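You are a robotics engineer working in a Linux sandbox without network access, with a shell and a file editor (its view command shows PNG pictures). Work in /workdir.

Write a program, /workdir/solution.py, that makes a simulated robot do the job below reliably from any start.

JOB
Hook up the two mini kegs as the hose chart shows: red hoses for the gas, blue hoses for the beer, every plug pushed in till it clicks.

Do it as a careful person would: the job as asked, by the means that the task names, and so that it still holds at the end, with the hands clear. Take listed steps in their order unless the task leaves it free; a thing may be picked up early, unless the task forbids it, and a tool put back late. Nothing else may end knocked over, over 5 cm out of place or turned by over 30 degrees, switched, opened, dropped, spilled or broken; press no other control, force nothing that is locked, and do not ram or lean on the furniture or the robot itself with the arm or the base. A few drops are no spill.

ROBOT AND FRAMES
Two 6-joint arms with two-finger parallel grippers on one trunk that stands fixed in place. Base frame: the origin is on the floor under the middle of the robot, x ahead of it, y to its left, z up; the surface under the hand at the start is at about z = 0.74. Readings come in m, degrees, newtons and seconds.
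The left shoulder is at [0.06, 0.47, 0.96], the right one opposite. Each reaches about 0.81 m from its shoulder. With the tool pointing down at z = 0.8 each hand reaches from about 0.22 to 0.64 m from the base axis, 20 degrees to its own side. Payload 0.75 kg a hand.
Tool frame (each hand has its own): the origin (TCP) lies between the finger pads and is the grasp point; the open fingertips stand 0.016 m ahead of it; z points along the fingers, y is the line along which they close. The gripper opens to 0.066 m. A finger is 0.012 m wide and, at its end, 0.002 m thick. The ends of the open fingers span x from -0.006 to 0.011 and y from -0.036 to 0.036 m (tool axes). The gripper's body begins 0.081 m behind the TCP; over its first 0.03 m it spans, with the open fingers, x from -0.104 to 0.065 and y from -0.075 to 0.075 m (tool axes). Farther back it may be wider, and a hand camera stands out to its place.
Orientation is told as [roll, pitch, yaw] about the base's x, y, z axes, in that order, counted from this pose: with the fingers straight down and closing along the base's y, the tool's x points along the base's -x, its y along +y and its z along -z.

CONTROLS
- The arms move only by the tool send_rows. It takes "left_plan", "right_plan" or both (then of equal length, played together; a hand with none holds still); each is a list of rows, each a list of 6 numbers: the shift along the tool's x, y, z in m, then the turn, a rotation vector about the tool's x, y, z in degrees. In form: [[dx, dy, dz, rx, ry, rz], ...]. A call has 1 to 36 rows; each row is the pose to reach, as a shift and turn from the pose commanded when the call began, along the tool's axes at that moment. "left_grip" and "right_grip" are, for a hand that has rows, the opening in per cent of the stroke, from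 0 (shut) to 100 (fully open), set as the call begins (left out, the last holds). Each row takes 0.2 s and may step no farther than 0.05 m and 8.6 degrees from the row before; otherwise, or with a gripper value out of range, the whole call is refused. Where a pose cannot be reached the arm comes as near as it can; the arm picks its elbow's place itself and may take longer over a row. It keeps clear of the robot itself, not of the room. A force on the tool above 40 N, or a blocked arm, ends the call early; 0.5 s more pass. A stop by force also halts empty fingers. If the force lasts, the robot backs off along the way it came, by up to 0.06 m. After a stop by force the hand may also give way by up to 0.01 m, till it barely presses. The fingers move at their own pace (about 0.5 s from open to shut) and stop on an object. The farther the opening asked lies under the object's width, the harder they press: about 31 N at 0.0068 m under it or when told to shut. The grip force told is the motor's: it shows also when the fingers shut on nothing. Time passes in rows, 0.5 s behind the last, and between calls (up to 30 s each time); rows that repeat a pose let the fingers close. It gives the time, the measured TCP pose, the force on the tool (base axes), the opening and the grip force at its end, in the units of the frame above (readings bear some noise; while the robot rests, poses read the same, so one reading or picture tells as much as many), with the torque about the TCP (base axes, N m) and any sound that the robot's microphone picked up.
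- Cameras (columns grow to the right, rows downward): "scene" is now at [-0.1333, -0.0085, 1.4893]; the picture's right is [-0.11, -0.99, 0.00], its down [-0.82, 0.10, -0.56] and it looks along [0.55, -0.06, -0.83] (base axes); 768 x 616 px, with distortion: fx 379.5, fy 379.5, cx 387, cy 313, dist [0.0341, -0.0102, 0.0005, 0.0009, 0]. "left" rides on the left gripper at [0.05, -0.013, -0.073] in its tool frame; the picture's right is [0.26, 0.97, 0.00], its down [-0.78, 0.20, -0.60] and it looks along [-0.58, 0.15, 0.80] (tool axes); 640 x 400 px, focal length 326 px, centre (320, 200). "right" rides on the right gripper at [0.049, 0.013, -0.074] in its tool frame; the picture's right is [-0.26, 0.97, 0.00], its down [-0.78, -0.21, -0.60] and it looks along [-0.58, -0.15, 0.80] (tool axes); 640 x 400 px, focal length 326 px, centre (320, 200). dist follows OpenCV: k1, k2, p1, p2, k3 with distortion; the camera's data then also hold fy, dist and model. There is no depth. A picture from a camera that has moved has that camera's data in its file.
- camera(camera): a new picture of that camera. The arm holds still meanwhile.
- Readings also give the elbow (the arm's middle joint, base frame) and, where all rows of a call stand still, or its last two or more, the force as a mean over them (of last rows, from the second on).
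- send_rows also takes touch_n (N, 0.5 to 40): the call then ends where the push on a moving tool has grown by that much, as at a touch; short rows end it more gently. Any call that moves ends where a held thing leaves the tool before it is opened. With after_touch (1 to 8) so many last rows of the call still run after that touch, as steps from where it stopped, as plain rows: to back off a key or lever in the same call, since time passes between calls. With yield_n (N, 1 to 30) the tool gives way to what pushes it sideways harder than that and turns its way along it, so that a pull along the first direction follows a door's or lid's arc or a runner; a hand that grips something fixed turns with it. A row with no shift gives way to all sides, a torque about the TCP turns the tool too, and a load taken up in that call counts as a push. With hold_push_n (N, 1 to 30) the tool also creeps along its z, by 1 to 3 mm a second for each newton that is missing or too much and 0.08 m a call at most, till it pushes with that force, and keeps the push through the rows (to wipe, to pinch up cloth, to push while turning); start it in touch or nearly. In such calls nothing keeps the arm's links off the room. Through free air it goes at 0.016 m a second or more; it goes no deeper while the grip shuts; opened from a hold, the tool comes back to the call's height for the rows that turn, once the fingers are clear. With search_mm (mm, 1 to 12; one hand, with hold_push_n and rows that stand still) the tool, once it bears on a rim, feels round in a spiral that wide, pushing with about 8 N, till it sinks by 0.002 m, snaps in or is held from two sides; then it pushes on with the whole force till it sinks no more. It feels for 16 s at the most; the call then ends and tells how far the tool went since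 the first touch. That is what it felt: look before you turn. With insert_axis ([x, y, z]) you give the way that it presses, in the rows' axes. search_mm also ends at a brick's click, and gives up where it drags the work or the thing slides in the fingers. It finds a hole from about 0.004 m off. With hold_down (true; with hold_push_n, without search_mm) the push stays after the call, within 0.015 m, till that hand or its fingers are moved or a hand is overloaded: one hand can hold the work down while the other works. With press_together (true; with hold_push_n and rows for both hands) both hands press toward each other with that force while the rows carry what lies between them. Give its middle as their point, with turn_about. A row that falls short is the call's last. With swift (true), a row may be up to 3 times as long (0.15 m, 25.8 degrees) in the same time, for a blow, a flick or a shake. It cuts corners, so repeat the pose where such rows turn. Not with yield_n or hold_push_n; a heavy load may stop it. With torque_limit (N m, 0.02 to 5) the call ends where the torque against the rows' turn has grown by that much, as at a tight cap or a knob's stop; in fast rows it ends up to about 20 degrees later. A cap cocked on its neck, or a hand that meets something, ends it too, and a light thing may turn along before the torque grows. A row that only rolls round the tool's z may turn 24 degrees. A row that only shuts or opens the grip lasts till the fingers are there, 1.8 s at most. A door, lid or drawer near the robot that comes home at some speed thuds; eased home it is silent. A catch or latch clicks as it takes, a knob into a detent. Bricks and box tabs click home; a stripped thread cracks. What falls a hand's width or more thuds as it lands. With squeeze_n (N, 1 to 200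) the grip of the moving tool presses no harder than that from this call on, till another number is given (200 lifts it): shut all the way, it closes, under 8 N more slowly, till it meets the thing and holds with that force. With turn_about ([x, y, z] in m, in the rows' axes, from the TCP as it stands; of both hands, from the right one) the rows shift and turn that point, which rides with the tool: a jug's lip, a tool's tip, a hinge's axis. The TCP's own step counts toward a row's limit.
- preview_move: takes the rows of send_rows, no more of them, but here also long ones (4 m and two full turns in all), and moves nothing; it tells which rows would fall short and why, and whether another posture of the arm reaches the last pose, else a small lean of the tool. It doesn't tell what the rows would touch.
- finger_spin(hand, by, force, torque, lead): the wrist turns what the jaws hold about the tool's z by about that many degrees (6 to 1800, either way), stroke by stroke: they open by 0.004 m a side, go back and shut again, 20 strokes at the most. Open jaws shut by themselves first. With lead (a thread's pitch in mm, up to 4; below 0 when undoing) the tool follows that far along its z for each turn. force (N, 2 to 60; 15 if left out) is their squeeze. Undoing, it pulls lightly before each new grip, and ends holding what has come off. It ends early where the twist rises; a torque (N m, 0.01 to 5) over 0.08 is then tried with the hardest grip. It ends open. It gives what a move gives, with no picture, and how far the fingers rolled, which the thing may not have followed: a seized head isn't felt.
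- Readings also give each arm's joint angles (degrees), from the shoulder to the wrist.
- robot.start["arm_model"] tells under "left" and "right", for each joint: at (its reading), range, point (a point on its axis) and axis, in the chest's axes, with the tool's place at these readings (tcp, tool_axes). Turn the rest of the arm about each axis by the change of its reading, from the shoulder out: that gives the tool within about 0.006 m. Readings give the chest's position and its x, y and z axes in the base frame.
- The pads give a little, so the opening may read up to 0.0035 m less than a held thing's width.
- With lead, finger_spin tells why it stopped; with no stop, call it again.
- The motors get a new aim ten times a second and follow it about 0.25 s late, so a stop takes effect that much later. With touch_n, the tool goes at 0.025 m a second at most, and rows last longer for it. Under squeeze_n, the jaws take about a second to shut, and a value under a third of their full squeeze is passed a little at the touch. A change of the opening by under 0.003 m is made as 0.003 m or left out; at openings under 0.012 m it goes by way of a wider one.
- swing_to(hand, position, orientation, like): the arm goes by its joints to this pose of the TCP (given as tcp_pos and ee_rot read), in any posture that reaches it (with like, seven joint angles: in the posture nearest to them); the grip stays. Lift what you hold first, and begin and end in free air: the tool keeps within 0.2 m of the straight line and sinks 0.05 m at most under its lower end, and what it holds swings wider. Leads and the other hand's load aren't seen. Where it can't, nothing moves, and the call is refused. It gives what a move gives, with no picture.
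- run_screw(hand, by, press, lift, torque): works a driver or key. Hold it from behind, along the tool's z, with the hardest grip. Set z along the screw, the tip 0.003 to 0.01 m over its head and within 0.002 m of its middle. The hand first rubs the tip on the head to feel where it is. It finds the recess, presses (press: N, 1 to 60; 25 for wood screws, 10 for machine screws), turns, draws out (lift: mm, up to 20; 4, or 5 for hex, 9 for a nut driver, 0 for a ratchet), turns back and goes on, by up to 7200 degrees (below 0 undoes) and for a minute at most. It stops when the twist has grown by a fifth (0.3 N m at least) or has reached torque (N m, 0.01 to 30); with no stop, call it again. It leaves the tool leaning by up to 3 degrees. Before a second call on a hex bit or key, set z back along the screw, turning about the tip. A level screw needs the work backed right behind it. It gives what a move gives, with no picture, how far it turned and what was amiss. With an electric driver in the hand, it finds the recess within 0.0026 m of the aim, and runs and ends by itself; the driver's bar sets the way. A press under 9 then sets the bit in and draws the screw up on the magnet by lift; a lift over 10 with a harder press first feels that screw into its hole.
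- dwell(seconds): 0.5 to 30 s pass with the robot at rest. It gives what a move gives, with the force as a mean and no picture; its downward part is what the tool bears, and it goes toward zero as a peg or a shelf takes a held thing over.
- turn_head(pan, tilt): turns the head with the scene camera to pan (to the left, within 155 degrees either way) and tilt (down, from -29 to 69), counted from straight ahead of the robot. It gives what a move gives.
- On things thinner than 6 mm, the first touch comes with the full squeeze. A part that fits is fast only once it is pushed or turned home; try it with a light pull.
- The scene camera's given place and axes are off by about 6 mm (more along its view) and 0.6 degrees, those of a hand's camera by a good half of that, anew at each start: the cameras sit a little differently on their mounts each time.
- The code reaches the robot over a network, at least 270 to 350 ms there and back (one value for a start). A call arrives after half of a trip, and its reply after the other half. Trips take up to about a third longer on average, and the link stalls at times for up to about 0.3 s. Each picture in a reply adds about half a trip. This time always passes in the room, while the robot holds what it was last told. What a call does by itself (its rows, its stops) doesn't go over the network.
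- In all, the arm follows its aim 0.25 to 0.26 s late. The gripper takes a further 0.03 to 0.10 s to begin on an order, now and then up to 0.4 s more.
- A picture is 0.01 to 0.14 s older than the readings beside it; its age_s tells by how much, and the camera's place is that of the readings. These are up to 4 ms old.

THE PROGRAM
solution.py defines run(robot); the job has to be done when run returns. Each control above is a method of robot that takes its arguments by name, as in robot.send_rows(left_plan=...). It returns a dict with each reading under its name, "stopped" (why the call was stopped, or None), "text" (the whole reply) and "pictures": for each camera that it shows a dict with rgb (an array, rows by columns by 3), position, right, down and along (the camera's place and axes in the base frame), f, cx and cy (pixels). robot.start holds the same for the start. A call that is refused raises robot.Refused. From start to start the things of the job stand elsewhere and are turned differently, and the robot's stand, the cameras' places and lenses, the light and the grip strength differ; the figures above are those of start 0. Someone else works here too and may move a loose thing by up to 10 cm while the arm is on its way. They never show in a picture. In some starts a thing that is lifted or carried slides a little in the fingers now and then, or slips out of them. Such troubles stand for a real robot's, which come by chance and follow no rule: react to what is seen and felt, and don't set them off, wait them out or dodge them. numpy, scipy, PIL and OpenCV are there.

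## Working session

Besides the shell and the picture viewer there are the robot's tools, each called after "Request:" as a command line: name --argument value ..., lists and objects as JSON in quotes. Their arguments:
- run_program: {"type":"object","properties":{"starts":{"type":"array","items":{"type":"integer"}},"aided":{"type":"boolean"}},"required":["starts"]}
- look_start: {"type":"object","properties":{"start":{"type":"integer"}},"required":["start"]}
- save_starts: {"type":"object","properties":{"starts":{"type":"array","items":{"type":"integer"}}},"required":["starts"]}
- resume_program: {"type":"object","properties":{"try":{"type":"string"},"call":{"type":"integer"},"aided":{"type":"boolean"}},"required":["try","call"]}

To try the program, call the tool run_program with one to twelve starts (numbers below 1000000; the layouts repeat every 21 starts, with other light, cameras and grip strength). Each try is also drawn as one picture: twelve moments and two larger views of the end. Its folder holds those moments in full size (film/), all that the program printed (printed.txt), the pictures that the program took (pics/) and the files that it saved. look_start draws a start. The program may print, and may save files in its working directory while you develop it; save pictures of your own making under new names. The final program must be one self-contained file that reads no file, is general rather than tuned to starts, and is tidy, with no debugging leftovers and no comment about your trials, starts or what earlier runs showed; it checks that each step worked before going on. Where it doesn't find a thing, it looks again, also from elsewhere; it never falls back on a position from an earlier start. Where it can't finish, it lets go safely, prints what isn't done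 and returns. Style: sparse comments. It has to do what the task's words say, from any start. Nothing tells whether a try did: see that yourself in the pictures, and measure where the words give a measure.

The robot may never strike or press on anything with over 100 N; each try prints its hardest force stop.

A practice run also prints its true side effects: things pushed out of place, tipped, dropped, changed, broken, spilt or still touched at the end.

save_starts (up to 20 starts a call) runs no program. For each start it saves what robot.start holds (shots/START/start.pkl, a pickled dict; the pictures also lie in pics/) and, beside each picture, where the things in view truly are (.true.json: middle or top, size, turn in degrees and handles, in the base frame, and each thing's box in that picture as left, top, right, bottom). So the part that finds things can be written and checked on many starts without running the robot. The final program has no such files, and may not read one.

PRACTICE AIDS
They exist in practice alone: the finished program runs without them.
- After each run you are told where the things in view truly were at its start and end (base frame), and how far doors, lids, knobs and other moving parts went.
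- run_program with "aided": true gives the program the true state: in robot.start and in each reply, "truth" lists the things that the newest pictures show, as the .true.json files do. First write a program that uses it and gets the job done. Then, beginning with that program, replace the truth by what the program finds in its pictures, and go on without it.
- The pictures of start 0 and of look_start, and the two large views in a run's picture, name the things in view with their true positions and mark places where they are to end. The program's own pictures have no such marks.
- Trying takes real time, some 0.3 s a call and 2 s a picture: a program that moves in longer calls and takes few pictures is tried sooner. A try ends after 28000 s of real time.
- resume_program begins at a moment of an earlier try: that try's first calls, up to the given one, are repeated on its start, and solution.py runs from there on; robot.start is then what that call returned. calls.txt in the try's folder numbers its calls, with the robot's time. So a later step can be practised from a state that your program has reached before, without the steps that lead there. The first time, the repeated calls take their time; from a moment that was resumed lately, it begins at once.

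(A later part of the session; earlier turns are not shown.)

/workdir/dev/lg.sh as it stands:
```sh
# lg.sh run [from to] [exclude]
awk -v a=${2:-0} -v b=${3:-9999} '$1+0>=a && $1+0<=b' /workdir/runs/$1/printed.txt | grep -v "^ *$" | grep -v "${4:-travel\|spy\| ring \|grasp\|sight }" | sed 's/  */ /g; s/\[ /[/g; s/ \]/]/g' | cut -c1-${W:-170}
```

```bash
cd /workdir/dev; cat p_view.py p_scene.py; cat d_tape.py
```

```text
# ---------------------------------------------------------------- pictures

class View:
    """A picture with its camera, and maps of how red and how blue each pixel is."""

    def __init__(self, pic, mount=(0, 0, 0)):
        self.rgb = np.asarray(pic['rgb'], np.float32)
        self.R = Rotation.from_matrix(np.column_stack([pic['right'], pic['down'], pic['along']])).as_matrix()
        self.pos = pic['position'] + self.R @ mount
        self.f = float(pic['f'])
        self.K = np.array([[self.f, 0, pic['cx']], [0, pic.get('fy', self.f), pic['cy']], [0, 0, 1.0]])
        self.K[:2, 2] -= 0.5
        self.dist = np.array(pic.get('dist', np.zeros(5)), float)
        self.smooth = cv2.GaussianBlur(self.rgb, (0, 0), 0.7)
        self.colour = {colour: tint(self.smooth, colour) for colour in ('red', 'blue')}

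    def project(self, points):
        c = (np.asarray(points, float) - self.pos) @ self.R
        z = np.maximum(c[..., 2], 1e-3)
        x, y = c[..., 0] / z, c[..., 1] / z
        if self.dist.any():
            k1, k2, p1, p2, k3 = self.dist[:5]
            r2 = np.minimum(x * x + y * y, 3.0)
            g = 1 + r2 * (k1 + r2 * (k2 + r2 * k3))
            x, y = (x * g + 2 * p1 * x * y + p2 * (r2 + 2 * x * x), y * g + 2 * p2 * x * y + p1 * (r2 + 2 * y * y))
        return np.stack([self.K[0, 0] * x + self.K[0, 2], self.K[1, 1] * y + self.K[1, 2]], -1)

    def rays(self, uv):
        uv = np.asarray(uv, float)
        n = cv2.undistortPoints(uv.reshape(-1, 1, 2), self.K, self.dist).reshape(uv.shape)
        return unit(np.concatenate([n, np.ones(n.shape[:-1] + (1,))], -1) @ self.R.T)

    def at_height(self, uv, z):
        d = self.rays(uv)
        return self.pos + d * ((z - self.pos[2]) / d[..., 2])[..., None]

    def depth(self, points):
        return (np.asarray(points) - self.pos) @ self.R[:, 2]

    def shows(self, uv, margin=0):
        h, w = self.rgb.shape[:2]
        return ((uv >= margin) & (uv <= np.array([w, h]) - 1 - margin)).all(-1)


def tint(rgb, colour):
    """How surely pixels have the hoses' red or blue, from 0 to 1."""
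    r, g, b = rgb[..., 0], rgb[..., 1], rgb[..., 2]
    if colour == 'red':
        strength = (r - g - 1.2 * np.abs(g - b)) / (r + g + 20)
    else:
        strength = np.minimum(b - r, 2.2 * (b - g)) / (b + r + 20)
    return np.clip((strength - 0.08) / 0.24, 0, 1)


def sample(image, uv):
    flat = np.asarray(uv, np.float32).reshape(-1, 2)
    parts = [cv2.remap(image, flat[None, i:i + 30000], None, cv2.INTER_LINEAR, borderMode=cv2.BORDER_REPLICATE)[0]
             for i in range(0, len(flat), 30000)]
    return np.concatenate(parts).reshape(uv.shape[:-1] + image.shape[2:])


def edge_profiles(view, colour, uv, normal, coloured, reach):
    """How clear an edge is (0 to 1) at each half pixel along each normal, and where exactly it lies."""
    t = np.arange(-reach - 2.5, reach + 2.51, 0.5)
    line = uv[:, None] + t[None, :, None] * normal[:, None]
    tangent = (normal[:, ::-1] * [1, -1])[:, None]
    rgb = sum(sample(view.smooth, line + k * tangent) for k in (-1, 0, 1)) / 3
    i = np.arange(5, len(t) - 5)
    slope = norm(rgb[:, 2:] - rgb[:, :-2])
    before, here, after = slope[:, i - 2], slope[:, i - 1], slope[:, i]
    peak = (here >= before) & (here > after)
    place = t[i] + 0.25 * (after - before) / np.where(peak, 2 * here - before - after + 1e-6, np.inf)
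    clear = 1 - np.exp(-(here / (3 + 0.04 * norm(rgb[:, i]))) ** 2)
    s = tint(rgb, colour)
    drop = (s[:, i - 5] + s[:, i - 3] - s[:, i + 3] - s[:, i + 5]) / 2
    clear = clear * np.where(coloured[:, None], np.clip(2 * drop, 0, 1), 1)
    return place, clear * peak * view.shows(line[:, i], 1)


def fit_outline(view, colour, outline, centre, axis, sd_axis, reach, prior=None):
    """Moves a model with a centre and an axis till its outline lies on the picture's edges."""
    prior = axis if prior is None else prior
    stiff = np.r_[np.full(3, 1 / 0.01), np.full(2, 1 / np.radians(sd_axis)), 1 / 0.1] ** 2
    swell = score = 0.0
    for reach in (reach, reach, max(2, reach // 2), 2, 2):
        if view.depth(centre) < 0.04:
            return Part(centre, axis, 0.0)
        points, tangents, outward, coloured = outline(view, centre, axis)
        uv = view.project(points)
        normal = unit(view.project(points + 1e-5 * tangents) - uv)[:, ::-1] * [1, -1]
        normal *= np.sign(np.sum(normal * (view.project(points + 1e-5 * outward) - uv), 1))[:, None]
        place, clear = edge_profiles(view, colour, uv, normal, coloured, reach)
        a, b = across(axis)
        arm = points - centre
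        moves = [np.broadcast_to(e, arm.shape) for e in np.eye(3)] + [np.cross(a, arm), np.cross(b, arm)]
        J = [np.sum((view.project(points + 1e-5 * m) - uv) * normal, 1) / 1e-5 for m in moves]
        J = np.column_stack(J + [coloured])
        back = np.cross(axis, prior)
        pull = stiff * np.r_[0, 0, 0, back @ a, back @ b, -swell]
        place = place - swell * coloured[:, None]
        x = np.zeros(6)
        for share in (1, 0.7, 0.5, 0.35, 0.25, 0.2):
            width = share * reach
            miss = place - (J @ x)[:, None]
            near = clear * np.exp(-0.5 * (miss / width) ** 2)
            near *= np.where(coloured, 1, min(1, 0.8 / width))[:, None] / (near.sum(1, keepdims=True) + 0.2) / width
            x = np.linalg.solve(J.T @ (J * near.sum(1)[:, None]) + np.diag(stiff), J.T @ (near * place).sum(1) + pull)
        centre, axis, swell = centre + x[:3], rot(x[3] * a + x[4] * b) @ axis, swell + x[5]
        match = (clear * np.exp(-0.5 * (miss / 0.7) ** 2)).max(1)
        score = match.mean() * min(1, 2 * match[coloured].mean())
    return Part(centre, axis, float(score))


# A plug's profile: (place along the axis from the middle of its coloured body towards the tip, radius).
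PROFILE = 0.001 * np.array([(28, 0), (28, 2.6), (27, 3.75), (14.5, 3.75), (14.5, 7.9), (13, 9), (7, 9), (3.5, 8.4),
                            (0, 8.4), (-3.5, 9), (-11.85, 9), (-14.8, 5.9), (-20.8, 5), (-20.8, 0)])
BODY = (np.arange(13) >= 3) & (np.arange(13) <= 10)
RIMS = np.array([1, 2, 3, 4, 5, 10, 11, 12])
SIDES = {2: 9, 5: 6, 7: 2, 9: 7, 10: 3, 11: 4}
TIP = PROFILE[0, 0]
RING_RADII = 0.011, 0.0055


def plug_outline(view, centre, axis, held=False):
    """Visible points on a plug's outline and colour borders, with tangents and outward directions."""
    eye = view.pos - centre
    e1 = unit(eye - (eye @ axis) * axis)
    frame = np.array([axis, e1, np.cross(axis, e1)])
    eye = frame @ eye
    run = unit(np.diff(PROFILE, axis=0))
    normals = run[:, ::-1] * [1, -1]

    def spun(flat, phi):
        return np.stack([flat[..., 0] + 0 * phi, flat[..., 1] * np.cos(phi), flat[..., 1] * np.sin(phi)], -1)

    rim = np.concatenate([np.full(int(PROFILE[k, 1] * 4400), k) for k in RIMS])
    phi = np.concatenate([(np.arange(n) + 0.5) * 2 * np.pi / n for n in np.bincount(rim)[RIMS]])
    points = spun(PROFILE[rim], phi)
    front, rear = [np.sum(spun(normals[k], phi) * (eye - points), 1) > 0 for k in (rim - 1, rim)]
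    border = BODY[rim - 1] != BODY[rim]
    keep = np.where(border, front & rear, front != rear) | (front & rear & (rim == 4))
    forward = np.where(border, BODY[rim], rear)
    coloured = (BODY[rim] | border) & ~((rim <= 5) & (eye[0] > PROFILE[4, 0]))
    parts = [[v[keep] for v in (points, spun(np.array([0, 1.0]), phi + np.pi / 2),
                                spun(np.where(forward[:, None], -run[rim], run[rim - 1]), phi), coloured)]]
    face = np.repeat(list(SIDES), list(SIDES.values()))
    share = np.concatenate([(np.arange(n) + 0.5) / n for n in SIDES.values()])[:, None]
    flat = PROFILE[face] * (1 - share) + PROFILE[face + 1] * share
    cos = (np.sum(normals[face] * flat, 1) - normals[face, 0] * eye[0]) / (normals[face, 1] * max(eye[1], 1e-4))
    keep = (np.abs(cos) < 0.98) & ~(held & BODY[face] & (flat[:, 0] > -0.005))
    for sign in (1, -1):
        phi = sign * np.arccos(np.clip(cos, -1, 1))
        parts.append([v[keep] for v in (spun(flat, phi), spun(run[face], phi), spun(normals[face], phi), BODY[face])])
    points, tangents, outward, coloured = [np.concatenate(v) for v in zip(*parts)]
    sight = points[:, None] + unit(eye - points)[:, None] * np.arange(0.001, 0.04, 0.0015)[:, None]
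    inside = np.interp(-sight[..., 0], -PROFILE[:, 0], PROFILE[:, 1]) - 0.0003 > norm(sight[..., 1:])
    seen = ~inside.any(1)
    return centre + points[seen] @ frame, tangents[seen] @ frame, outward[seen] @ frame, coloured[seen]


def held_outline(view, centre, axis):
    return plug_outline(view, centre, axis, held=True)


def fit_held(view, colour, centre, axis, hinge):
    """The plug between the fingers, which may have pivoted about their closing line."""
    ray = unit(centre - view.pos)
    starts = [(centre + ray * far, rot(hinge * turn) @ axis) for turn in (0, -0.15, 0.15) for far in (0, -0.003, 0.003)]
    fits = [fit_outline(view, colour, held_outline, *start, 15, 5, axis) for start in starts]
    if max(fit.score for fit in fits) < 0.7:
        for turn, slide, far in itertools.product((0, -0.3, 0.3, -0.6, 0.6), (0, -0.005, 0.005, -0.01, 0.01), (-0.003, 0.003)):
            turned = rot(hinge * turn) @ axis
            fits.append(fit_outline(view, colour, held_outline, centre + slide * turned + ray * far, turned, 15, 7))
    return max(fits, key=lambda fit: fit.score)


def ring_outline(view, centre, axis):
    a, b = across(axis)
    phi = np.r_[np.arange(64) / 64, np.arange(24) / 24][:, None] * 2 * np.pi
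    out = np.cos(phi) * a + np.sin(phi) * b
    radius, sign = np.repeat([RING_RADII, (1, -1)], (64, 24), 1)[..., None]
    return centre + radius * out, np.cross(axis, out), sign * out, np.ones(len(out), bool)


def grid_points(view, centre, radius, step, depths):
    """Places round a guess: across the line of sight on a grid, along it at shares of the distance."""
    ray = centre - view.pos
    a, b = across(unit(ray))
    t = np.arange(-radius, radius + 1e-9, step)
    u, v = [w.ravel() for w in np.meshgrid(t, t)]
    near = np.hypot(u, v) <= radius
    plane = ray + u[near, None] * a + v[near, None] * b
    return view.pos + np.concatenate([plane * share for share in depths])


def best_apart(view, places, scores, count, least, apart):
    """Indices of the best-scoring places that lie apart in the picture."""
    uv, scores, found = view.project(places), scores.copy(), []
    while len(found) < count and scores.max() > least:
        found.append(scores.argmax())
        scores[norm(uv - uv[found[-1]]) < apart * view.f / view.depth(places[found[-1]])] = -9
    return found


def template_score(view, colour, places, parts):
    """Weighted sum over parts (weight, offsets) of the colour found at each place plus the offsets."""
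    uv = view.project(places)
    middle = places.mean(0)
    scale = (view.depth(middle) / view.depth(places))[:, None, None]
    total = 0
    for weight, offsets in parts:
        shift = view.project(middle + offsets) - view.project(middle)
        total = total + weight * sample(view.colour[colour], uv[:, None] + scale * shift).mean(1)
    return total * view.shows(uv)


def find_rings(view, colour, guess, axis, radius):
    """Socket rings near a guess, as (centre, axis, score)."""
    a, b = across(axis)
    phi = np.arange(16)[:, None] * np.pi / 8
    circle = np.cos(phi) * a + np.sin(phi) * b
    parts = [(1, 0.0083 * circle), (-0.8, 0.0135 * circle), (-0.5, 0.0025 * circle[::4])]
    spread = min(0.3, radius / norm(guess - view.pos))
    places = grid_points(view, guess, radius, 0.001 + radius / 100, 1 + spread * np.linspace(-1, 1, 5))
    scores = template_score(view, colour, places, parts)
    return [fit_outline(view, colour, ring_outline, places[i], axis, 4, 4)
            for i in best_apart(view, places, scores, 7, 0.2, 0.008)]


def plug_template(ray, axis):
    side = unit(np.cross(axis, ray))
    along = np.cross(ray, side)
    sin, cos = axis @ along, abs(axis @ ray)
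    half = 0.0135 * sin + 0.0075 * cos

    def at(s, t):
        return np.array([a * along + b * side for a in s for b in t])

    return [(1, at(np.linspace(-0.7, 0.7, 4) * half, (-0.0062, 0.0062))),
            (-0.7, at(np.linspace(-0.7, 0.7, 3) * half, (-0.0115, 0.0115))),
            (-0.3, at((half + 0.004,), (-0.006, 0, 0.006))),
            (-0.3, at((-0.0175 * sin - 0.005 * cos,), (-0.003, 0.003))),
            (0.2, at((-0.026 * sin - 0.005 * cos, -0.032 * sin - 0.005 * cos), (0,)))]


def find_plugs(view, colour, guess, axis, radius, sd_axis):
    """Plugs near a guess, as (centre, axis, score). The axis points to the tip."""
    ray = unit(guess - view.pos)
    spread = min(0.3, radius / norm(guess - view.pos))
    places = grid_points(view, guess, radius, 0.002, 1 + spread * np.linspace(-1, 1, 5))
    places = places[sample(cv2.blur(view.colour[colour], (9, 9)), view.project(places)) > 0.3]
    if not len(places):
        return []
    turns = np.radians(np.arange(-min(2 * sd_axis, 165), min(2 * sd_axis, 180) + 1, 15))
    axes = [rot(ray * t) @ axis for t in turns - turns[np.abs(turns).argmin()]]
    scores = np.array([template_score(view, colour, places, plug_template(ray, a)) for a in axes])
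    tips = (0, -0.4, 0.4, -0.8, 0.8)[:1 + 2 * (sd_axis > 12) + 2 * (sd_axis > 24)]
    reach = max(3, int(0.0028 * view.f / view.depth(guess)))

    def best_fit(starts):
        return max((fit_outline(view, colour, plug_outline, *start, sd_axis, reach) for start in starts),
                   key=lambda fit: fit.score)

    found = []
    for i in best_apart(view, places, scores.max(0), 3, 0.25, 0.012):
        a = axes[scores[:, i].argmax()]
        side = unit(np.cross(a, ray))
        fit = best_fit((places[i], rot(side * t) @ a) for t in tips)
        if fit.score < 0.7 and not found:
            # A hose that lies against a plug makes it look wider and nearer.
            place = view.pos + unit(places[i] - view.pos) * norm(guess - view.pos)
            fit = best_fit([fit[:2]] + [(place + s * side + t * a, rot(ray * turn) @ a) for turn in (-0.2, 0, 0.2)
                                        for s in (-0.006, -0.003, 0, 0.003, 0.006) for t in (-0.004, 0, 0.004)])
        found.append(fit)
    return found


# A finger's outline near its end, in tool axes from the middle of its inner face: outer edge, end, inner edge.
FINGER_EDGES = 0.001 * np.array([[(12, 12.5, -6), (7.9, 1.9, 16)], [(7.9, 0, 16), (-2, 0, 16)], [(-2, 0, 16), (-9.8, 2.1, -6)]])


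def fit_mount(view, p, R, width):
    """How far a hand's camera sits from its given place (in its own axes), told by the fingers, and the score."""
    share = np.arange(0.05, 1, 0.1)[:, None]
    points = np.vstack([a + share * (b - a) for a, b in FINGER_EDGES]) + [0, width / 2, 0]
    tangents = np.repeat(FINGER_EDGES[:, 1] - FINGER_EDGES[:, 0], len(share), 0)
    points, tangents = p + np.vstack([points, points * [1, -1, 1]]) @ R.T, np.vstack([tangents, tangents * [-1, 1, -1]]) @ R.T
    outward = unit(view.project(points + 0.01 * tangents) - view.project(points))[:, ::-1] * [-1, 1]
    light, best = np.log(view.smooth.max(-1) + 10), np.zeros(3)
    for step, n, reach in ((0.0012, 11, 3), (0.0004, 4, 1.5), (0.00013, 4, 0.8)):
        shifts = best + np.mgrid[-n:n + 1, -n:n + 1, -n:n + 1].reshape(3, -1).T * step * [1, 1, 2]
        uv = view.project(points - (shifts @ view.R.T)[:, None])
        scores = np.tanh(2 * (sample(light, uv + reach * outward) - sample(light, uv - reach * outward))).mean(1)
        best = shifts[scores.argmax()]
    return best, scores.max()


# ---------------------------------------------------------------- the bench, from the head

def circle(radius, count):
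    phi = np.arange(count) * 2 * np.pi / count
    return radius * np.column_stack([np.cos(phi), np.sin(phi), 0 * phi])


def level_grid(xs, ys, z, step):
    x, y = np.meshgrid(np.arange(*xs, step), np.arange(*ys, step), indexing='ij')
    return np.stack([x, y, np.full(x.shape, z)], -1)


def patch_score(view, colour, places, parts):
    return sum(weight * sample(view.colour[colour], view.project(places[..., None, :] + offsets)).mean(-1)
               for weight, offsets in parts)


def ring_score(view, colour, places):
    round_about = np.vstack([circle(0.018, 8)[[0, 1, 2, 6, 7]], circle(0.026, 4)[:1]])
    return patch_score(view, colour, places, [(1, circle(0.0068, 8)), (-1, round_about)])


def find_kegs(view, inlet, tap):
    """The (gas, beer) sockets and scores of the two kegs between the splitter and the taps, the pale ale first."""
    grid = level_grid((inlet[0] - 0.16, inlet[0] + 0.1), (tap[1] + 0.04, inlet[1] - 0.13), KEG_TOP, 0.003)
    label = [(1, np.array([[0, y, z] for y in (-0.012, 0, 0.012) for z in (-0.006, -0.016)]))]
    maps = {}
    for colour in ('red', 'blue'):
        maps[colour] = ring_score(view, colour, grid), patch_score(view, colour, grid, label)
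    yaws = np.radians(np.arange(-60, 61, 5))
    scores = np.zeros((len(yaws),) + grid.shape[:2])
    for score, yaw in zip(scores, yaws):
        for colour, side in (('red', 1), ('blue', -1)):
            for image, place in zip(maps[colour], ([0, side * KEG_SPAN, 0], [-0.016, side * 0.024, 0])):
                shift = -(rot(UP * yaw) @ place)[:2] / 0.003
                score += np.sqrt(np.clip(ndimage.shift(image, shift, order=1), 0, 1) + 0.02) / 4
    scores -= 0.06 * yaws[:, None, None] ** 2
    kegs = []
    for _ in range(2):
        k, i, j = np.unravel_index(scores.argmax(), scores.shape)
        half = rot(UP * yaws[k]) @ [0, KEG_SPAN, 0]
        kegs.append((grid[i, j] + half, grid[i, j] - half, scores[k, i, j]))
        scores[:, np.abs(grid[..., 1] - grid[i, j, 1]) < 0.1] = -1

    def yellow(keg):
        wall = (keg[0] + keg[1]) / 2 + circle(0.06, 48)[16:33, None] - np.arange(0.09, 0.15, 0.01)[:, None] * UP
        r, g, b = sample(view.smooth, view.project(wall.reshape(-1, 3))).T
        return np.mean((r > g) & (g > 1.8 * b + 10))

    return sorted(kegs, key=yellow, reverse=True)


def find_sockets(view):
    """The ten sockets by name, and the weakest score among the four pieces of equipment and the splitter."""
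    def best_row(colour, grid, offsets):
        scores = np.mean([ring_score(view, colour, grid + offset) for offset in offsets], 0)
        return grid.reshape(-1, 3)[scores.argmax()], scores.max()

    def near(place, radius):
        return level_grid(*[(v - radius, v + radius) for v in place[:2]], place[2], 0.002)

    row = np.array([[0, 0, 0], [0, -0.052, 0], [0, -0.104, 0]])
    regulator, taps = np.array([0, 0.074, 0.077]), np.array([[0.027, -0.56, 0.07], [0.027, -0.64, 0.07]])
    grid = level_grid((0.38, 0.72), (-0.05, 0.6), SPLITTER_TOP, 0.003)
    scores = sum(ndimage.maximum_filter(ring_score(view, colour, grid + offset), size)
                 for colour, offsets, size in (('red', row, 1), ('red', [regulator], 5), ('blue', taps, 7))
                 for offset in offsets)
    inlet, a = best_row('red', near(grid.reshape(-1, 3)[scores.argmax()], 0.01), row)
    outlet, b = best_row('red', near(inlet + regulator, 0.012), row[:1])
    tap, c = best_row('blue', near(inlet + taps[0], 0.025), taps - taps[0])
    pale, stout = find_kegs(view, inlet, tap)
    places = [outlet, *(inlet + row), *pale[:2], *stout[:2], *(tap + taps - taps[0])]
    return dict(zip(SOCKETS, places)), (a, b, c, pale[2], stout[2])


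def find_bench_plugs(view, colour, back):
    """Plugs on the bench in front of x = back, best first."""
    grid = level_grid((0.12, back), (-0.75, 0.75), BENCH + 0.01, 0.002)
    thick = cv2.GaussianBlur(sample(view.colour[colour], view.project(grid)), (0, 0), 2.6)
    thick -= cv2.medianBlur((255 * thick).astype(np.uint8), 31) / 255
    white = np.clip((view.smooth.min(-1) / (cv2.blur(view.smooth.max(-1), (9, 9)) + 5) - 0.7) / 0.3, 0, 1)
    found = []
    for peak in grid[(thick == ndimage.maximum_filter(thick, 7)) & (thick > 0.45)]:
        places = peak + level_grid((-0.004, 0.005), (-0.006, 0.007), 0, 0.002).reshape(-1, 3)
        ray = unit(peak - view.pos)
        fits = []
        for heading, dip in itertools.product(circle(1, 36), (0, 0.6)):
            axis = heading * np.cos(dip) - UP * np.sin(dip)
            collar = sample(white, view.project(places - 0.0185 * axis))
            scores = template_score(view, colour, places, plug_template(ray, axis)) + 0.3 * collar - 0.1 * dip
            fits.append(Part(places[scores.argmax()], axis, float(scores.max())))
        found.append(max(fits, key=lambda fit: fit.score))
    found.sort(key=lambda fit: -fit.score)
    ends = np.array([[centre, centre - 0.0185 * axis] for centre, axis, _ in found])
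    return [fit for i, fit in enumerate(found) if fit.score > 0.55 and (norm(ends[:i] - ends[i]) > [0.014, 0.009]).all()]


def gaps_from(view, colour, start, goals):
    """For each goal, how far the best way to it from the start has to leave the hoses of this colour."""
    uv = view.project(np.vstack([start, goals])).round().astype(int)
    uv = np.clip(uv, 0, np.array(view.rgb.shape[1::-1]) - 1)
    low, high = np.maximum(uv.min(0) - 90, 0), uv.max(0) + 90
    cost = 1.03 - np.clip(2.5 * view.colour[colour][low[1]:high[1], low[0]:high[0]], 0, 1)
    node = np.arange(cost.size).reshape(cost.shape)
    pairs = [(node[:-1], node[1:]), (node[:, :-1], node[:, 1:]), (node[:-1, :-1], node[1:, 1:]), (node[1:, :-1], node[:-1, 1:])]
    a, b = [np.concatenate([pair[k].ravel() for pair in pairs]) for k in (0, 1)]
    graph = sparse.csr_matrix(((cost.flat[a] + cost.flat[b]) / 2, (a, b)), (cost.size, cost.size))
    nodes = node[uv[:, 1] - low[1], uv[:, 0] - low[0]]
    return dijkstra(graph, directed=False, indices=nodes[0])[nodes[1:]] * view.depth(start) / view.f


import pickle, os, time
class Tape:
    """Development only: records replies, and replays an earlier try up to a call."""
    def __init__(self, robot, old=None, upto=0):
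        self.robot, self.n, self.old = robot, 0, []
        self.Refused = getattr(robot, 'Refused', KeyError)
        self.out = open('tape.pkl', 'wb') if robot is not None else None
        if old:
            f = open(old + '/tape.pkl', 'rb')
            while len(self.old) <= upto:
                try: self.old.append(pickle.load(f))
                except EOFError: break
            self.start = self.keep(self.old.pop(0))
        else:
            self.start = self.keep(('start', None, self.pack(robot.start)))
    def pack(self, r):
        if isinstance(r, str): return r
        r = dict(r); r['pictures'] = {k: dict(v, rgb=cv2.imencode('.png', np.asarray(v['rgb']))[1]) for k, v in (r.get('pictures') or {}).items()}
        return r
    def keep(self, e):
        if self.out: pickle.dump(e, self.out); self.out.flush()
        if isinstance(e[2], str): raise self.Refused(e[2])
        r = dict(e[2]); r['pictures'] = {k: dict(v, rgb=cv2.imdecode(v['rgb'], -1)) for k, v in r['pictures'].items()}
        return r
    def real(self, tag, name, a):
        self.n += 1
        try: r = self.pack(getattr(self.robot, name)(**a))
        except self.Refused as e: r = str(e)
        return self.keep((tag, a, r))
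    def skip(self):
        while self.old and self.old[0][0] == 'spy':
            self.n += 1; self.keep(self.old.pop(0))
    def spy(self, camera):
        if self.old and self.old[0][0] == 'spy':
            self.n += 1; return self.keep(self.old.pop(0))
        if not self.old and self.robot is not None and camera in SPY: return self.real('spy', 'camera', dict(camera=camera))
        return {}
    def __getattr__(self, name):
        def call(**a):
            self.skip()
            if self.old:
                self.n += 1; e = self.old.pop(0)
                assert e[0] == name, ('replay differs', self.n, e[0], name)
                return self.keep(e)
            if self.robot is None: raise SystemExit
            return self.real(name, name, a)
        return call
_run = run
def run(robot):
    np.set_printoptions(precision=4, suppress=True, linewidth=220, legacy='1.25')
    try:
        _run(Tape(robot, *RESUME))
    except Exception:
        import traceback; print(traceback.format_exc())
    print('\n' * 30 + ' ' * 3000)
```

```bash
cd /workdir; ls runs | tail -12; W=200 sh dev/lg.sh 030_start1 60 200 'sight|travel' | head -120
```

```text
026_start0
026_start1
027_start3
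028_start1
028_start14
028_start2
028_start3
029_start3
030_start1
030_start2
030_start3
030_start4
 61 105 sight [([0.301, -0.281, 0.753], [-0.29, 0.87, -0.39], 0.82)] [([0.308, -0.275, 0.752], 68)]
 61 105 grasp right cost 0.857 pitch 43.0 y_z 0.0
 63 107 sight [([0.301, -0.28, 0.753], [-0.29, 0.87, -0.39], 0.85)] [([0.308, -0.275, 0.752], 68)]
 63 107 grasp right cost 0.855 pitch 43.0 y_z 0.0
 65 109 sight [([0.302, -0.279, 0.754], [-0.29, 0.87, -0.4], 0.83)] [([0.308, -0.275, 0.752], 68)]
 65 109 grasp right cost 0.877 pitch 43.0 y_z 0.0
 66 111 shut 17.2 [-1.0112 2.1315 0.4196]
 68 113 held [3.4 1.1 8.7] pitch 43.4 side -1.5 0.74 0.017 [([0.31, -0.271, 0.815], 69)]
 68 113 travel right [0.4258 -0.1273 1.0112] cost 0.057 gap 0.037
 70 120 held [3.9 1. 8.5] pitch 42.3 side -0.7 0.814 0.017 [([0.428, -0.131, 0.997], 4)]
 70 120 rings [([0.013, -0.007, 0.002], 0.93, 1.73)]
 71 120 spy scene [([0.428, -0.131, 0.997], 4)]
 71 120 insert pale keg BEER right cost 0.11 az 20.0
 73 123 held [3.7 1.3 8.8] pitch 42.9 side -0.9 0.823 0.017 [([0.439, -0.042, 0.959], 2)]
 73 123 ring [(array([0.5309, -0.0451, 0.9322]), array([-0.101, 0.091, 0.991]), 0.77)]
 75 127 held [3.6 1.2 9.] pitch 42.1 side -0.6 0.845 0.017 [([0.516, -0.052, 0.961], 3)]
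 75 127 ring []
 77 129 held [3.8 1. 8.7] pitch 41.8 side -0.7 0.858 0.017 [([0.527, -0.051, 0.957], 4)]
 77 129 ring []
 81 140 try [-0.7 0.] pre [-0.8 0.4 0.4] end [-1.1 -1. -4.2] [1.1, 1.8, 11.1]
 84 146 held [3.8 1. 8.9] pitch 42.4 side -0.6 0.814 0.017 [([0.529, -0.053, 0.947], 4)]
 84 146 depth 4.431
 87 150 held [3.3 0.9 8.8] pitch 42.1 side -0.4 0.816 0.017 [([0.529, -0.05, 0.959], 4)]
 87 150 ring []
 91 161 try [0.7 0.] pre [0.7 -0.3 2.3] end [0.5 -1.5 -3.9] [-2.1, -1.5, 10.6]
 94 167 held [3.8 1.1 8.7] pitch 42.5 side -0.5 0.818 0.017 [([0.53, -0.053, 0.947], 4)]
 94 167 depth 4.427
 97 172 held [3.9 1.2 9.] pitch 41.6 side -0.2 0.849 0.017 [([0.526, -0.051, 0.957], 4)]
 97 172 ring []
101 182 try [-2.2 0.] pre [-2.2 -1.1 1.9] end [-3.1 -1.9 -4.3] [1.8, 4.9, 11.5]
104 189 held [3.6 1. 8.8] pitch 42.1 side -0.4 0.796 0.017 [([0.527, -0.055, 0.947], 4)]
104 189 depth 4.376
107 193 held [3.7 1.2 9.] pitch 42.1 side -0.4 0.839 0.017 [([0.528, -0.05, 0.958], 4)]
107 193 ring []
111 204 try [-0.7 1.6] pre [-0.3 1.8 1.7] end [-0.9 -0.4 -4.3] [5.6, 8.6, 13.3]
114 210 held [3.4 1. 8.8] pitch 42.7 side -0.2 0.838 0.017 [([0.529, -0.053, 0.947], 3)]
114 210 depth 4.219
117 214 held [3.5 1. 8.9] pitch 41.7 side -0.3 0.839 0.017 [([0.527, -0.052, 0.957], 3)]
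117 214 ring []
121 225 try [-0.7 -1.6] pre [-1.4 -0.9 1.2] end [-1.9 -2.5 -4.4] [-2.0, -2.2, 9.9]
124 231 held [3.6 1.1 8.5] pitch 42.0 side -0.3 0.815 0.017 [([0.528, -0.055, 0.947], 3)]
124 231 depth 4.663
125 231 spy scene [([0.528, -0.055, 0.947], 3)]
125 231 lean [0.1 -1.9 0.2] hole [-2.1 -2. -4.6]
127 240 push 16 [0.1 -1.8 -0.3] [0.7, 3.1, 17.7]
129 242 held [3.5 1.1 8.7] pitch 41.9 side -0.3 0.774 0.017 [([0.528, -0.056, 0.947], 3)]
129 242 lean [0.6 -1.4 0.2] hole [-2.8 -3.7 -4.4]
131 250 push 18 [-0.1 -2.8 -0.8] [4.1, 8.8, 22.2]
133 252 held [3.4 1. 8.2] pitch 39.0 side 0.6 0.784 0.017 [([0.529, -0.059, 0.947], 0)]
133 252 lean [3.5 -2.3 0.3] hole [-3.9 -6. -4.8]
135 260 push 20 [0.9 -3.7 -1.] [2.6, 4.3, 21.5]
137 263 held [2.5 1.1 7.3] pitch 33.8 side -0.3 0.81 0.016 [([0.529, -0.061, 0.947], 3)]
137 263 lean [6.1 -1.2 0.2] hole [-6.1 -7.4 -4.1]
139 271 push 24 [1. -4. -1.1] [2.2, 4.4, 26.0]
141 274 held [1.5 0.9 6.5] pitch 29.6 side 0.0 0.769 0.016 [([0.529, -0.066, 0.947], 3)]
141 274 regrip
142 276 lean [5. -3. 0.4] hole [-7.8 -9. -2.9]
145 279 TROUBLE the fingers do not hold a plug
146 279 spy scene []
149 286 travel right [0.25 -0.45 1.1] cost 0.0 gap 0.107
151 291 free end [([0.272, -0.466], 1.3, 7.0), ([0.284, 0.008], 1.1, 7.0)] None
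153 294 free end [([0.274, -0.464], 1.3, 7.0), ([0.288, 0.01], 1.2, 7.0)] None
155 296 free end [([0.27, -0.468], 1.4, 7.0), ([0.284, 0.004], 1.1, 7.0)] None
157 299 free end [([0.27, -0.466], 1.4, 7.0), ([0.284, 0.006], 1.2, 7.0)] None
157 299 TROUBLE the loose end of a hose was not found
158 299 spy scene [([0.548, -0.355, 0.9], 0)]
160 302 free end [([0.272, -0.466], 1.4, 7.0), ([0.284, 0.006], 1.1, 7.0)] None
162 304 free end [([0.274, -0.464], 1.3, 7.0), ([0.288, 0.008], 1.2, 7.0)] None
164 307 free end [([0.27, -0.468], 1.4, 7.0), ([0.284, 0.006], 1.1, 7.0)] None
166 309 free end [([0.27, -0.466], 1.4, 7.0), ([0.284, 0.006], 1.2, 7.0)] None
166 309 TROUBLE the loose end of a hose was not found
167 309 spy scene [([0.548, -0.355, 0.9], 0)]
169 312 free end [([0.272, -0.466], 1.3, 7.0), ([0.284, 0.006], 1.1, 7.0)] None
171 315 free end [([0.274, -0.464], 1.3, 7.0), ([0.288, 0.008], 1.2, 7.0), ([0.27, -0.422], 0.7, 8.0)] None
173 317 free end [([0.27, -0.468], 1.4, 7.0), ([0.284, 0.004], 1.2, 7.0)] None
175 320 free end [([0.27, -0.466], 1.4, 7.0), ([0.284, 0.006], 1.2, 7.0)] None
175 320 TROUBLE the loose end of a hose was not found
176 320 spy scene [([0.548, -0.355, 0.9], 0)]
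178 322 free end [([0.272, -0.466], 1.3, 7.0), ([0.284, 0.006], 1.1, 7.0)] None
180 325 free end [([0.274, -0.464], 1.3, 7.0), ([0.288, 0.01], 1.2, 7.0)] None
182 327 free end [([0.27, -0.468], 1.4, 7.0), ([0.284, 0.006], 1.2, 7.0), ([0.266, -0.426], 0.7, 7.0)] None
184 330 free end [([0.27, -0.466], 1.4, 7.0), ([0.284, 0.006], 1.2, 7.0)] None
184 330 TROUBLE the loose end of a hose was not found
185 330 spy scene [([0.548, -0.355, 0.9], 0)]
```

```bash
cd /workdir; python3 dev/hs.py 030; python3 dev/hs.py 028; cat dev/hs.py dev/lg.sh dev/show.py dev/sm.sh
```

```text
== 030_start1
11 F tap PALE right: plan 43 roll 0.0 cost 0 w16.5 [-1, -1, 1] (2,8|41) (4,8|41) (4,8|41) t p OK
53 S pale keg BEER right: plan 43 roll 0.0 cost 1 w17.2 [-1, 2, 0] (3,9|43) (4,8|42) (4,9|43) t t t t t p p p p R !the fingers do not hold a pl !the loose end of a hose was  !the loose end of a hose was  !the loose end of a hose was  !the loose end of a hose was 
== 030_start2
11 F tap PALE right: plan 43 roll 0.0 cost 0 w16.5 [-1, -1, -1] (4,10|42) (5,9|39) (5,10|39) t p OK
53 S pale keg BEER right: plan 43 roll 0.2 cost 1 w17.3 [1, 2, -1] (2,9|44) (2,10|43) (2,9|43) t p p OK
96 F tap STOUT right: plan 8 roll -0.2 cost 23 w17.3 [0, 0, 0] (2,9|6) !the plug sits badly in the f
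121 F stout keg BEER right: plan 43 roll 0.0 cost 0 w16.4 [-1, 0, 0] (3,8|42) (6,9|41) (6,9|41) t p p OK
168 S tap STOUT right: plan 39 roll -0.0 cost 2 w17.5 [2, 0, 1] (-0,8|38) (0,8|37) (0,8|37) t R p OK
211 F splitter PALE left: plan 43 roll 0.0 cost 0 w16.4 [-2, 1, 1] (4,8|44) (4,8|43) (4,8|44) t p OK
253 S pale keg GAS left: plan 8 roll 0.0 cost 12 w16.5 [-1, 0, 1] (2,8|8) !the plug sits badly in the f
278 S pale keg GAS left: plan 8 roll -0.2 cost 14 w17.7 [2, 1, 0] (-4,10|28) (-4,10|27) (-4,11|29) t t t t R p OK
350 F splitter STOUT left: plan 43 roll 0.0 cost 0 w16.4 [-2, 0, 0] (4,9|44) (4,9|43) (4,10|44) t t t p p OK
414 S stout keg GAS right: plan 8 roll 0.0 cost 12 w16.4 [-1, 1, 0] (2,8|8) !the plug sits badly in the f
439 S stout keg GAS right: plan 23 roll -0.0 cost 13 w16.6 [0, -2, -1] (1,10|32) (1,10|31) (1,10|31) t R p p OK
486 F regulator OUT left: plan 43 roll 0.2 cost 1 w17.3 [-1, 0, -2] (2,12|43) (2,13|41) (2,13|42) t p p OK
534 S splitter IN left: plan 43 roll 0.0 cost 1 w3.7 [2, -1, 0] !the fingers did not close on
553 S splitter IN left: plan 43 roll 0.0 cost 1 w3.2 [0, -1, 0] !the fingers did not close on
== 030_start3
11 F tap PALE right: plan 43 roll 0.0 cost 0 w16.4 [-1, -1, 0] (3,10|42) (4,9|38) (4,9|39) t p OK
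53 S pale keg BEER right: plan 43 roll 0.0 cost 1 w16.4 [0, 0, 0] (2,9|42) !the right arm was stopped: s
83 S pale keg BEER right: plan 39 roll -0.4 cost 2 w16.8 [-2, 0, 0] (4,8|39) (4,8|36) (4,8|36) t p OK
122 F tap STOUT right: plan 43 roll -0.2 cost 6 w17.2 [-1, 0, 0] (1,12|42) (2,11|43) (2,10|42) t p OK
164 S stout keg BEER right: plan 39 roll 0.2 cost 2 w16.4 [-2, 0, 0] (6,9|38) (6,9|37) (6,9|37) t p OK
201 F pale keg GAS right: plan 43 roll 0.0 cost 0 w16.4 [-1, -1, 0] (3,8|42) (4,8|42) (4,8|42) t p OK
238 S splitter PALE left: plan 39 roll -0.0 cost 1 w17.5 [-2, 0, -1] (4,10|38) (5,10|38) (5,10|39) t p p OK
279 F splitter STOUT left: plan 43 roll 0.0 cost 0 w16.4 [-2, 1, -1] !the left arm was stopped: st
298 F splitter STOUT left: plan 43 roll 0.0 cost 0 w16.4 [-1, 0, -1] (3,9|43) !the left arm was stopped: st
319 F splitter STOUT left: plan 43 roll 0.2 cost 1 w17.2 [-1, 0, -1] (2,11|41) (3,11|41) (2,10|42) t p p OK
365 S stout keg GAS right: plan 39 roll 0.2 cost 2 w17.9 [-13, -1, -4] (14,13|41) !the plug sits badly in the f
394 S stout keg GAS right: plan 43 roll -0.2 cost 3 w16.8 [-10, -6, -3] (2,9|36) (13,16|37) !the plug sits badly in the f
== 030_start4
11 F tap PALE right: plan 43 roll 0.0 cost 0 w16.4 [-1, 0, 0] (3,9|41) (4,9|41) (4,9|41) t p OK
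53 S pale keg BEER right: plan 43 roll 0.0 cost 1 w16.8 [1, 0, -1] (2,9|45) !pale keg BEER was not seen
78 S pale keg BEER right: plan 43 roll 0.2 cost 2 w16.4 [1, -1, -1] (1,11|42) !the right arm was stopped: s
105 S pale keg BEER right: plan 39 roll -0.3 cost 1 w17.2 [0, 1, 1] (1,9|37) (2,9|36) (2,9|36) t p p OK
148 F stout keg BEER right: plan 43 roll -0.0 cost 1 w16.4 [0, -1, 0] (2,9|42) (2,9|43) (2,9|43) t p OK
190 S tap STOUT right: plan 8 roll -0.2 cost 12 w16.4 [-2, 0, 0] (4,9|6) !the plug sits badly in the f
215 S tap STOUT right: plan 39 roll 0.2 cost 4 w17.2 [7, 4, -1] (-5,11|25) (-5,12|25) (-4,11|23) !the plug sits badly in the f
250 S tap STOUT right: plan 35 roll 0.0 cost 8 w16.4 [-1, 1, -1] (3,10|30) (4,10|31) (4,10|30) t R p OK
293 F splitter PALE left: plan 43 roll 0.0 cost 0 w16.4 [0, 1, -1] (2,10|41) (4,10|41) (4,10|40) t p p p OK
343 S pale keg GAS left: plan 8 roll 0.0 cost 12 w16.8 [-1, -1, 0] (3,9|6) !the plug sits badly in the f
== 028_start1
11 F tap PALE right: plan 39 roll 0.0 cost 1 w16.4 [-1, -1, 0] (2,9|38) (3,9|38) (3,9|38) t t p OK
59 S pale keg BEER right: !a plug is not where it was
70 S pale keg BEER right: !a plug is not where it was
81 S pale keg BEER right: !a plug is not where it was
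92 S pale keg BEER right: !a plug is not where it was
103 S pale keg BEER right: !a plug is not where it was
114 S pale keg BEER right: !a plug is not where it was
== 028_start14
11 F tap PALE right: plan 44 roll 0.0 cost 0 w16.3 [-1, -1, -1] (2,10|43) (3,9|43) (3,9|42) t p OK
50 S pale keg BEER right: plan 33 roll -0.0 cost 1 w17.5 [2, 1, 0] (12,13|28) !the plug sits badly in the f
74 S pale keg BEER right: plan 33 roll 0.0 cost 1 w17.5 [0, 0, 0] (2,10|34) (2,10|32) (2,10|32) t p OK
112 F tap STOUT right: plan 34 roll -0.2 cost 14 w16.9 [0, -1, 1] (0,10|33) (0,12|17) !the plug sits badly in the f
140 F tap STOUT right: plan 39 roll -0.2 cost 1 w16.5 [1, -3, -1] (1,12|41) (2,13|40) (2,13|39) t p OK
179 S stout keg BEER right: plan 38 roll 0.0 cost 1 w17.5 [1, 2, 0] (2,9|39) (2,9|38) (2,9|38) t p p OK
221 F pale keg GAS right: plan 33 roll 0.0 cost 1 w16.5 [-3, -1, 2] (4,7|33) (4,8|31) (4,7|32) t p OK
260 S splitter PALE left: plan 38 roll -0.2 cost 1 w16.5 [-1, 1, 0] (-2,8|31) (-1,8|29) (-2,8|30) !the plug does not go into sp
305 S splitter PALE left: plan 38 roll -0.2 cost 1 w0.0 [9, -7, -33] !the fingers did not close on
323 S splitter PALE left: plan 33 roll -0.2 cost 4 w0.0 [19, -11, -29] !the fingers did not close on
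341 S splitter PALE left: plan 38 roll -0.2 cost 1 w0.0 [10, -8, -34] !the fingers did not close on
== 028_start2
11 F tap PALE right: plan 44 roll -0.0 cost 0 w16.4 [-1, -1, 0] (4,10|42) (5,10|36) (5,10|36) t p OK
50 S pale keg BEER right: plan 38 roll 0.0 cost 1 w16.6 [3, 4, 1] (0,10|36) (0,9|35) (1,10|36) t p OK
89 F stout keg BEER right: plan 3 roll -0.2 cost 21 w17.3 [0, -1, -1] (0,10|2) !the plug sits badly in the f
109 F tap STOUT right: plan 44 roll 0.0 cost 0 w16.4 [0, -1, 0] (2,10|42) (3,10|42) (3,10|42)
== 028_start3
11 F tap PALE right: plan 44 roll 0.0 cost 0 w16.4 [-1, -2, 1] (2,9|42) (4,9|38) (3,8|38) t p OK
50 S pale keg BEER right: plan 38 roll 0.0 cost 1 w16.4 [0, 4, -2] (2,15|28) (3,14|26) (2,15|29) !the plug does not go into pa
95 S pale keg BEER right: plan 33 roll 0.0 cost 1 w17.5 [-2, -1, 2] (5,7|30) (5,7|30) (5,6|30) t R p p OK
139 F tap STOUT right: plan 44 roll -0.2 cost 6 w17.2 [0, 0, 0] (1,11|42) (2,12|41) (2,12|41) t p OK
178 S stout keg BEER right: plan 38 roll 0.0 cost 1 w16.8 [1, 2, 0] (2,10|38) (2,10|38) (2,10|38) t p p OK
220 F splitter PALE left: plan 38 roll 0.0 cost 0 w16.4 [-1, 0, 1] (3,9|31) (4,10|30) (4,10|30) t p p OK
263 S pale keg GAS left: plan 28 roll -0.0 cost 4 w16.4 [1, 1, 3] (1,6|26) (2,6|25) (2,6|25) t R p p OK
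309 F splitter STOUT left: plan 38 roll 0.0 cost 0 w0.0 [6, 1, -33] !the fingers did not close on
323 F splitter STOUT left: plan 38 roll -0.0 cost 0 w0.0 [6, 0, -36] !the fingers did not close on
337 F stout keg GAS right: plan 38 roll 0.0 cost 0 w0.0 [5, -3, -37] !the fingers did not close on
351 F splitter STOUT left: plan 38 roll 0.0 cost 0 w0.0 [6, 3, -33] !the fingers did not close on
365 F splitter STOUT left: plan 38 roll 0.0 cost 0 w0.0 [7, -1, -34] !the fingers did not close on
import sys,re,glob
for d in sys.argv[1:]:
  for f in sorted(glob.glob(f'/workdir/runs/{d}*/printed.txt')):
    print('==',f.split('/')[-2]); out=None
    for l in open(f):
        w=l.split()
        if len(w)<3: continue
        if w[2] in('FIRST','SECOND'):
            if out: print(out)
            out=f'{w[0]} {w[2][0]} '+re.search(r'(FIRST|SECOND) (.*) cost',l)[2]+':'; k=0
        if w[2]=='grasp': g=f' plan {float(w[7]):.0f} roll {float(w[9]):.1f} cost {float(w[5]):.0f}'
        if w[2]=='shut': out+=g+' w'+w[3]+' '+str([round(float(x)) for x in re.search(r'\[(.*)\]',l)[1].split()])
        if w[2]=='held':
            k+=1
            c=re.search(r'\[(.*?)\] pitch (\S+)',l); last=f' ({float(c[1].split()[0]):.0f},{float(c[1].split()[2]):.0f}|{float(c[2]):.0f})'
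            if k<=3: out+=last
        if w[2]=='try': out+=' t'
        if w[2]=='push': out+=' p'
        if w[2]=='regrip': out+=' R'
        if w[2]=='SEATED': out+=' OK'
        if w[2]=='TROUBLE': out+=' !'+' '.join(w[3:])[:28]
    print(out)
# lg.sh run [from to] [exclude]
awk -v a=${2:-0} -v b=${3:-9999} '$1+0>=a && $1+0<=b' /workdir/runs/$1/printed.txt | grep -v "^ *$" | grep -v "${4:-travel\|spy\| ring \|grasp\|sight }" | sed 's/  */ /g; s/\[ /[/g; s/ \]/]/g' | cut -c1-${W:-170}
# show.py run cols scale call[@box] ... : montage of the pictures of those calls
import sys,glob,pickle,cv2,numpy as np
def tape(run):
    f=open(glob.glob('/workdir/runs/%s'%run)[0]+'/tape.pkl','rb'); T=[]
    while True:
        try: T.append(pickle.load(f))
        except EOFError: return T
if __name__=='__main__':
    T=tape(sys.argv[1]); cols,sc=int(sys.argv[2]),float(sys.argv[3]); ims=[]
    for a in sys.argv[4:]:
        box=None
        if '@' in a: a,b=a.split('@'); box=[int(v) for v in b.split(',')]
        cam=None
        if a[-1] in 'sh': cam=a[-1]; a=a[:-1]
        lo,hi=(a.split('-')*2)[:2]
        for n in range(int(lo),min(int(hi)+1,len(T))):
            if T[n][0] not in ('camera','spy'): continue
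            for k,p in T[n][2]['pictures'].items():
                if cam and (k=='scene')!=(cam=='s'): continue
                im=cv2.imdecode(p['rgb'],-1)[:,:,::-1]
                b=box or ((170,120,590,382) if k=='scene' else None)
                if b: im=im[b[1]:b[3],b[0]:b[2]]
                s=sc*(640/420 if k=='scene' and not box else 1)
                im=cv2.resize(im,None,fx=s,fy=s,interpolation=cv2.INTER_CUBIC if s>1 else cv2.INTER_AREA)
                cv2.putText(im,str(n),(3,14),0,0.5,(0,255,255),1); ims.append(im)
    H=max(i.shape[0] for i in ims);W=max(i.shape[1] for i in ims)
    ims=[np.pad(i,((0,H-i.shape[0]),(0,W-i.shape[1]),(0,0))) for i in ims]
    while len(ims)%cols: ims.append(ims[0]*0)
    cv2.imwrite('/workdir/v/m.png',np.vstack([np.hstack(ims[i:i+cols]) for i in range(0,len(ims),cols)]))
# sm.sh run-number: short summary of each start
for d in /workdir/runs/$1_start*; do echo "== $(basename $d)"; grep "TROUBLE\|SEATED\|KEG\|BLOCK\|NOT EN\|regrip\|Error\|Giving\|Not plugged\|All five\|thud${2}" $d/printed.txt | sed 's/  */ /g; s/\[ /[/g; s/ \]/]/g; s/^ //' | awk '{ $2=""; printf "%s; ", $0 } END {print ""}' | sed 's/SEATED /+/g; s/TROUBLE /!/g; s/  */ /g'; done
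```

```bash
cd /workdir; python3 dev/show.py 030_start1 2 1.2 70h 73h 75h 77h; grep -n "pale keg" runs/030_start1/*.txt | head; ls runs/030_start1
```

```text
runs/030_start1/printed.txt:47: 53   91 SECOND pale keg BEER right cost 1.625 True [ 0.304 -0.274  0.75 ]
runs/030_start1/printed.txt:69: 71  120 insert pale keg BEER right cost 0.11 az 20.0
calls.txt
film
film.png
pics
printed.txt
solution.py
tape.pkl
```

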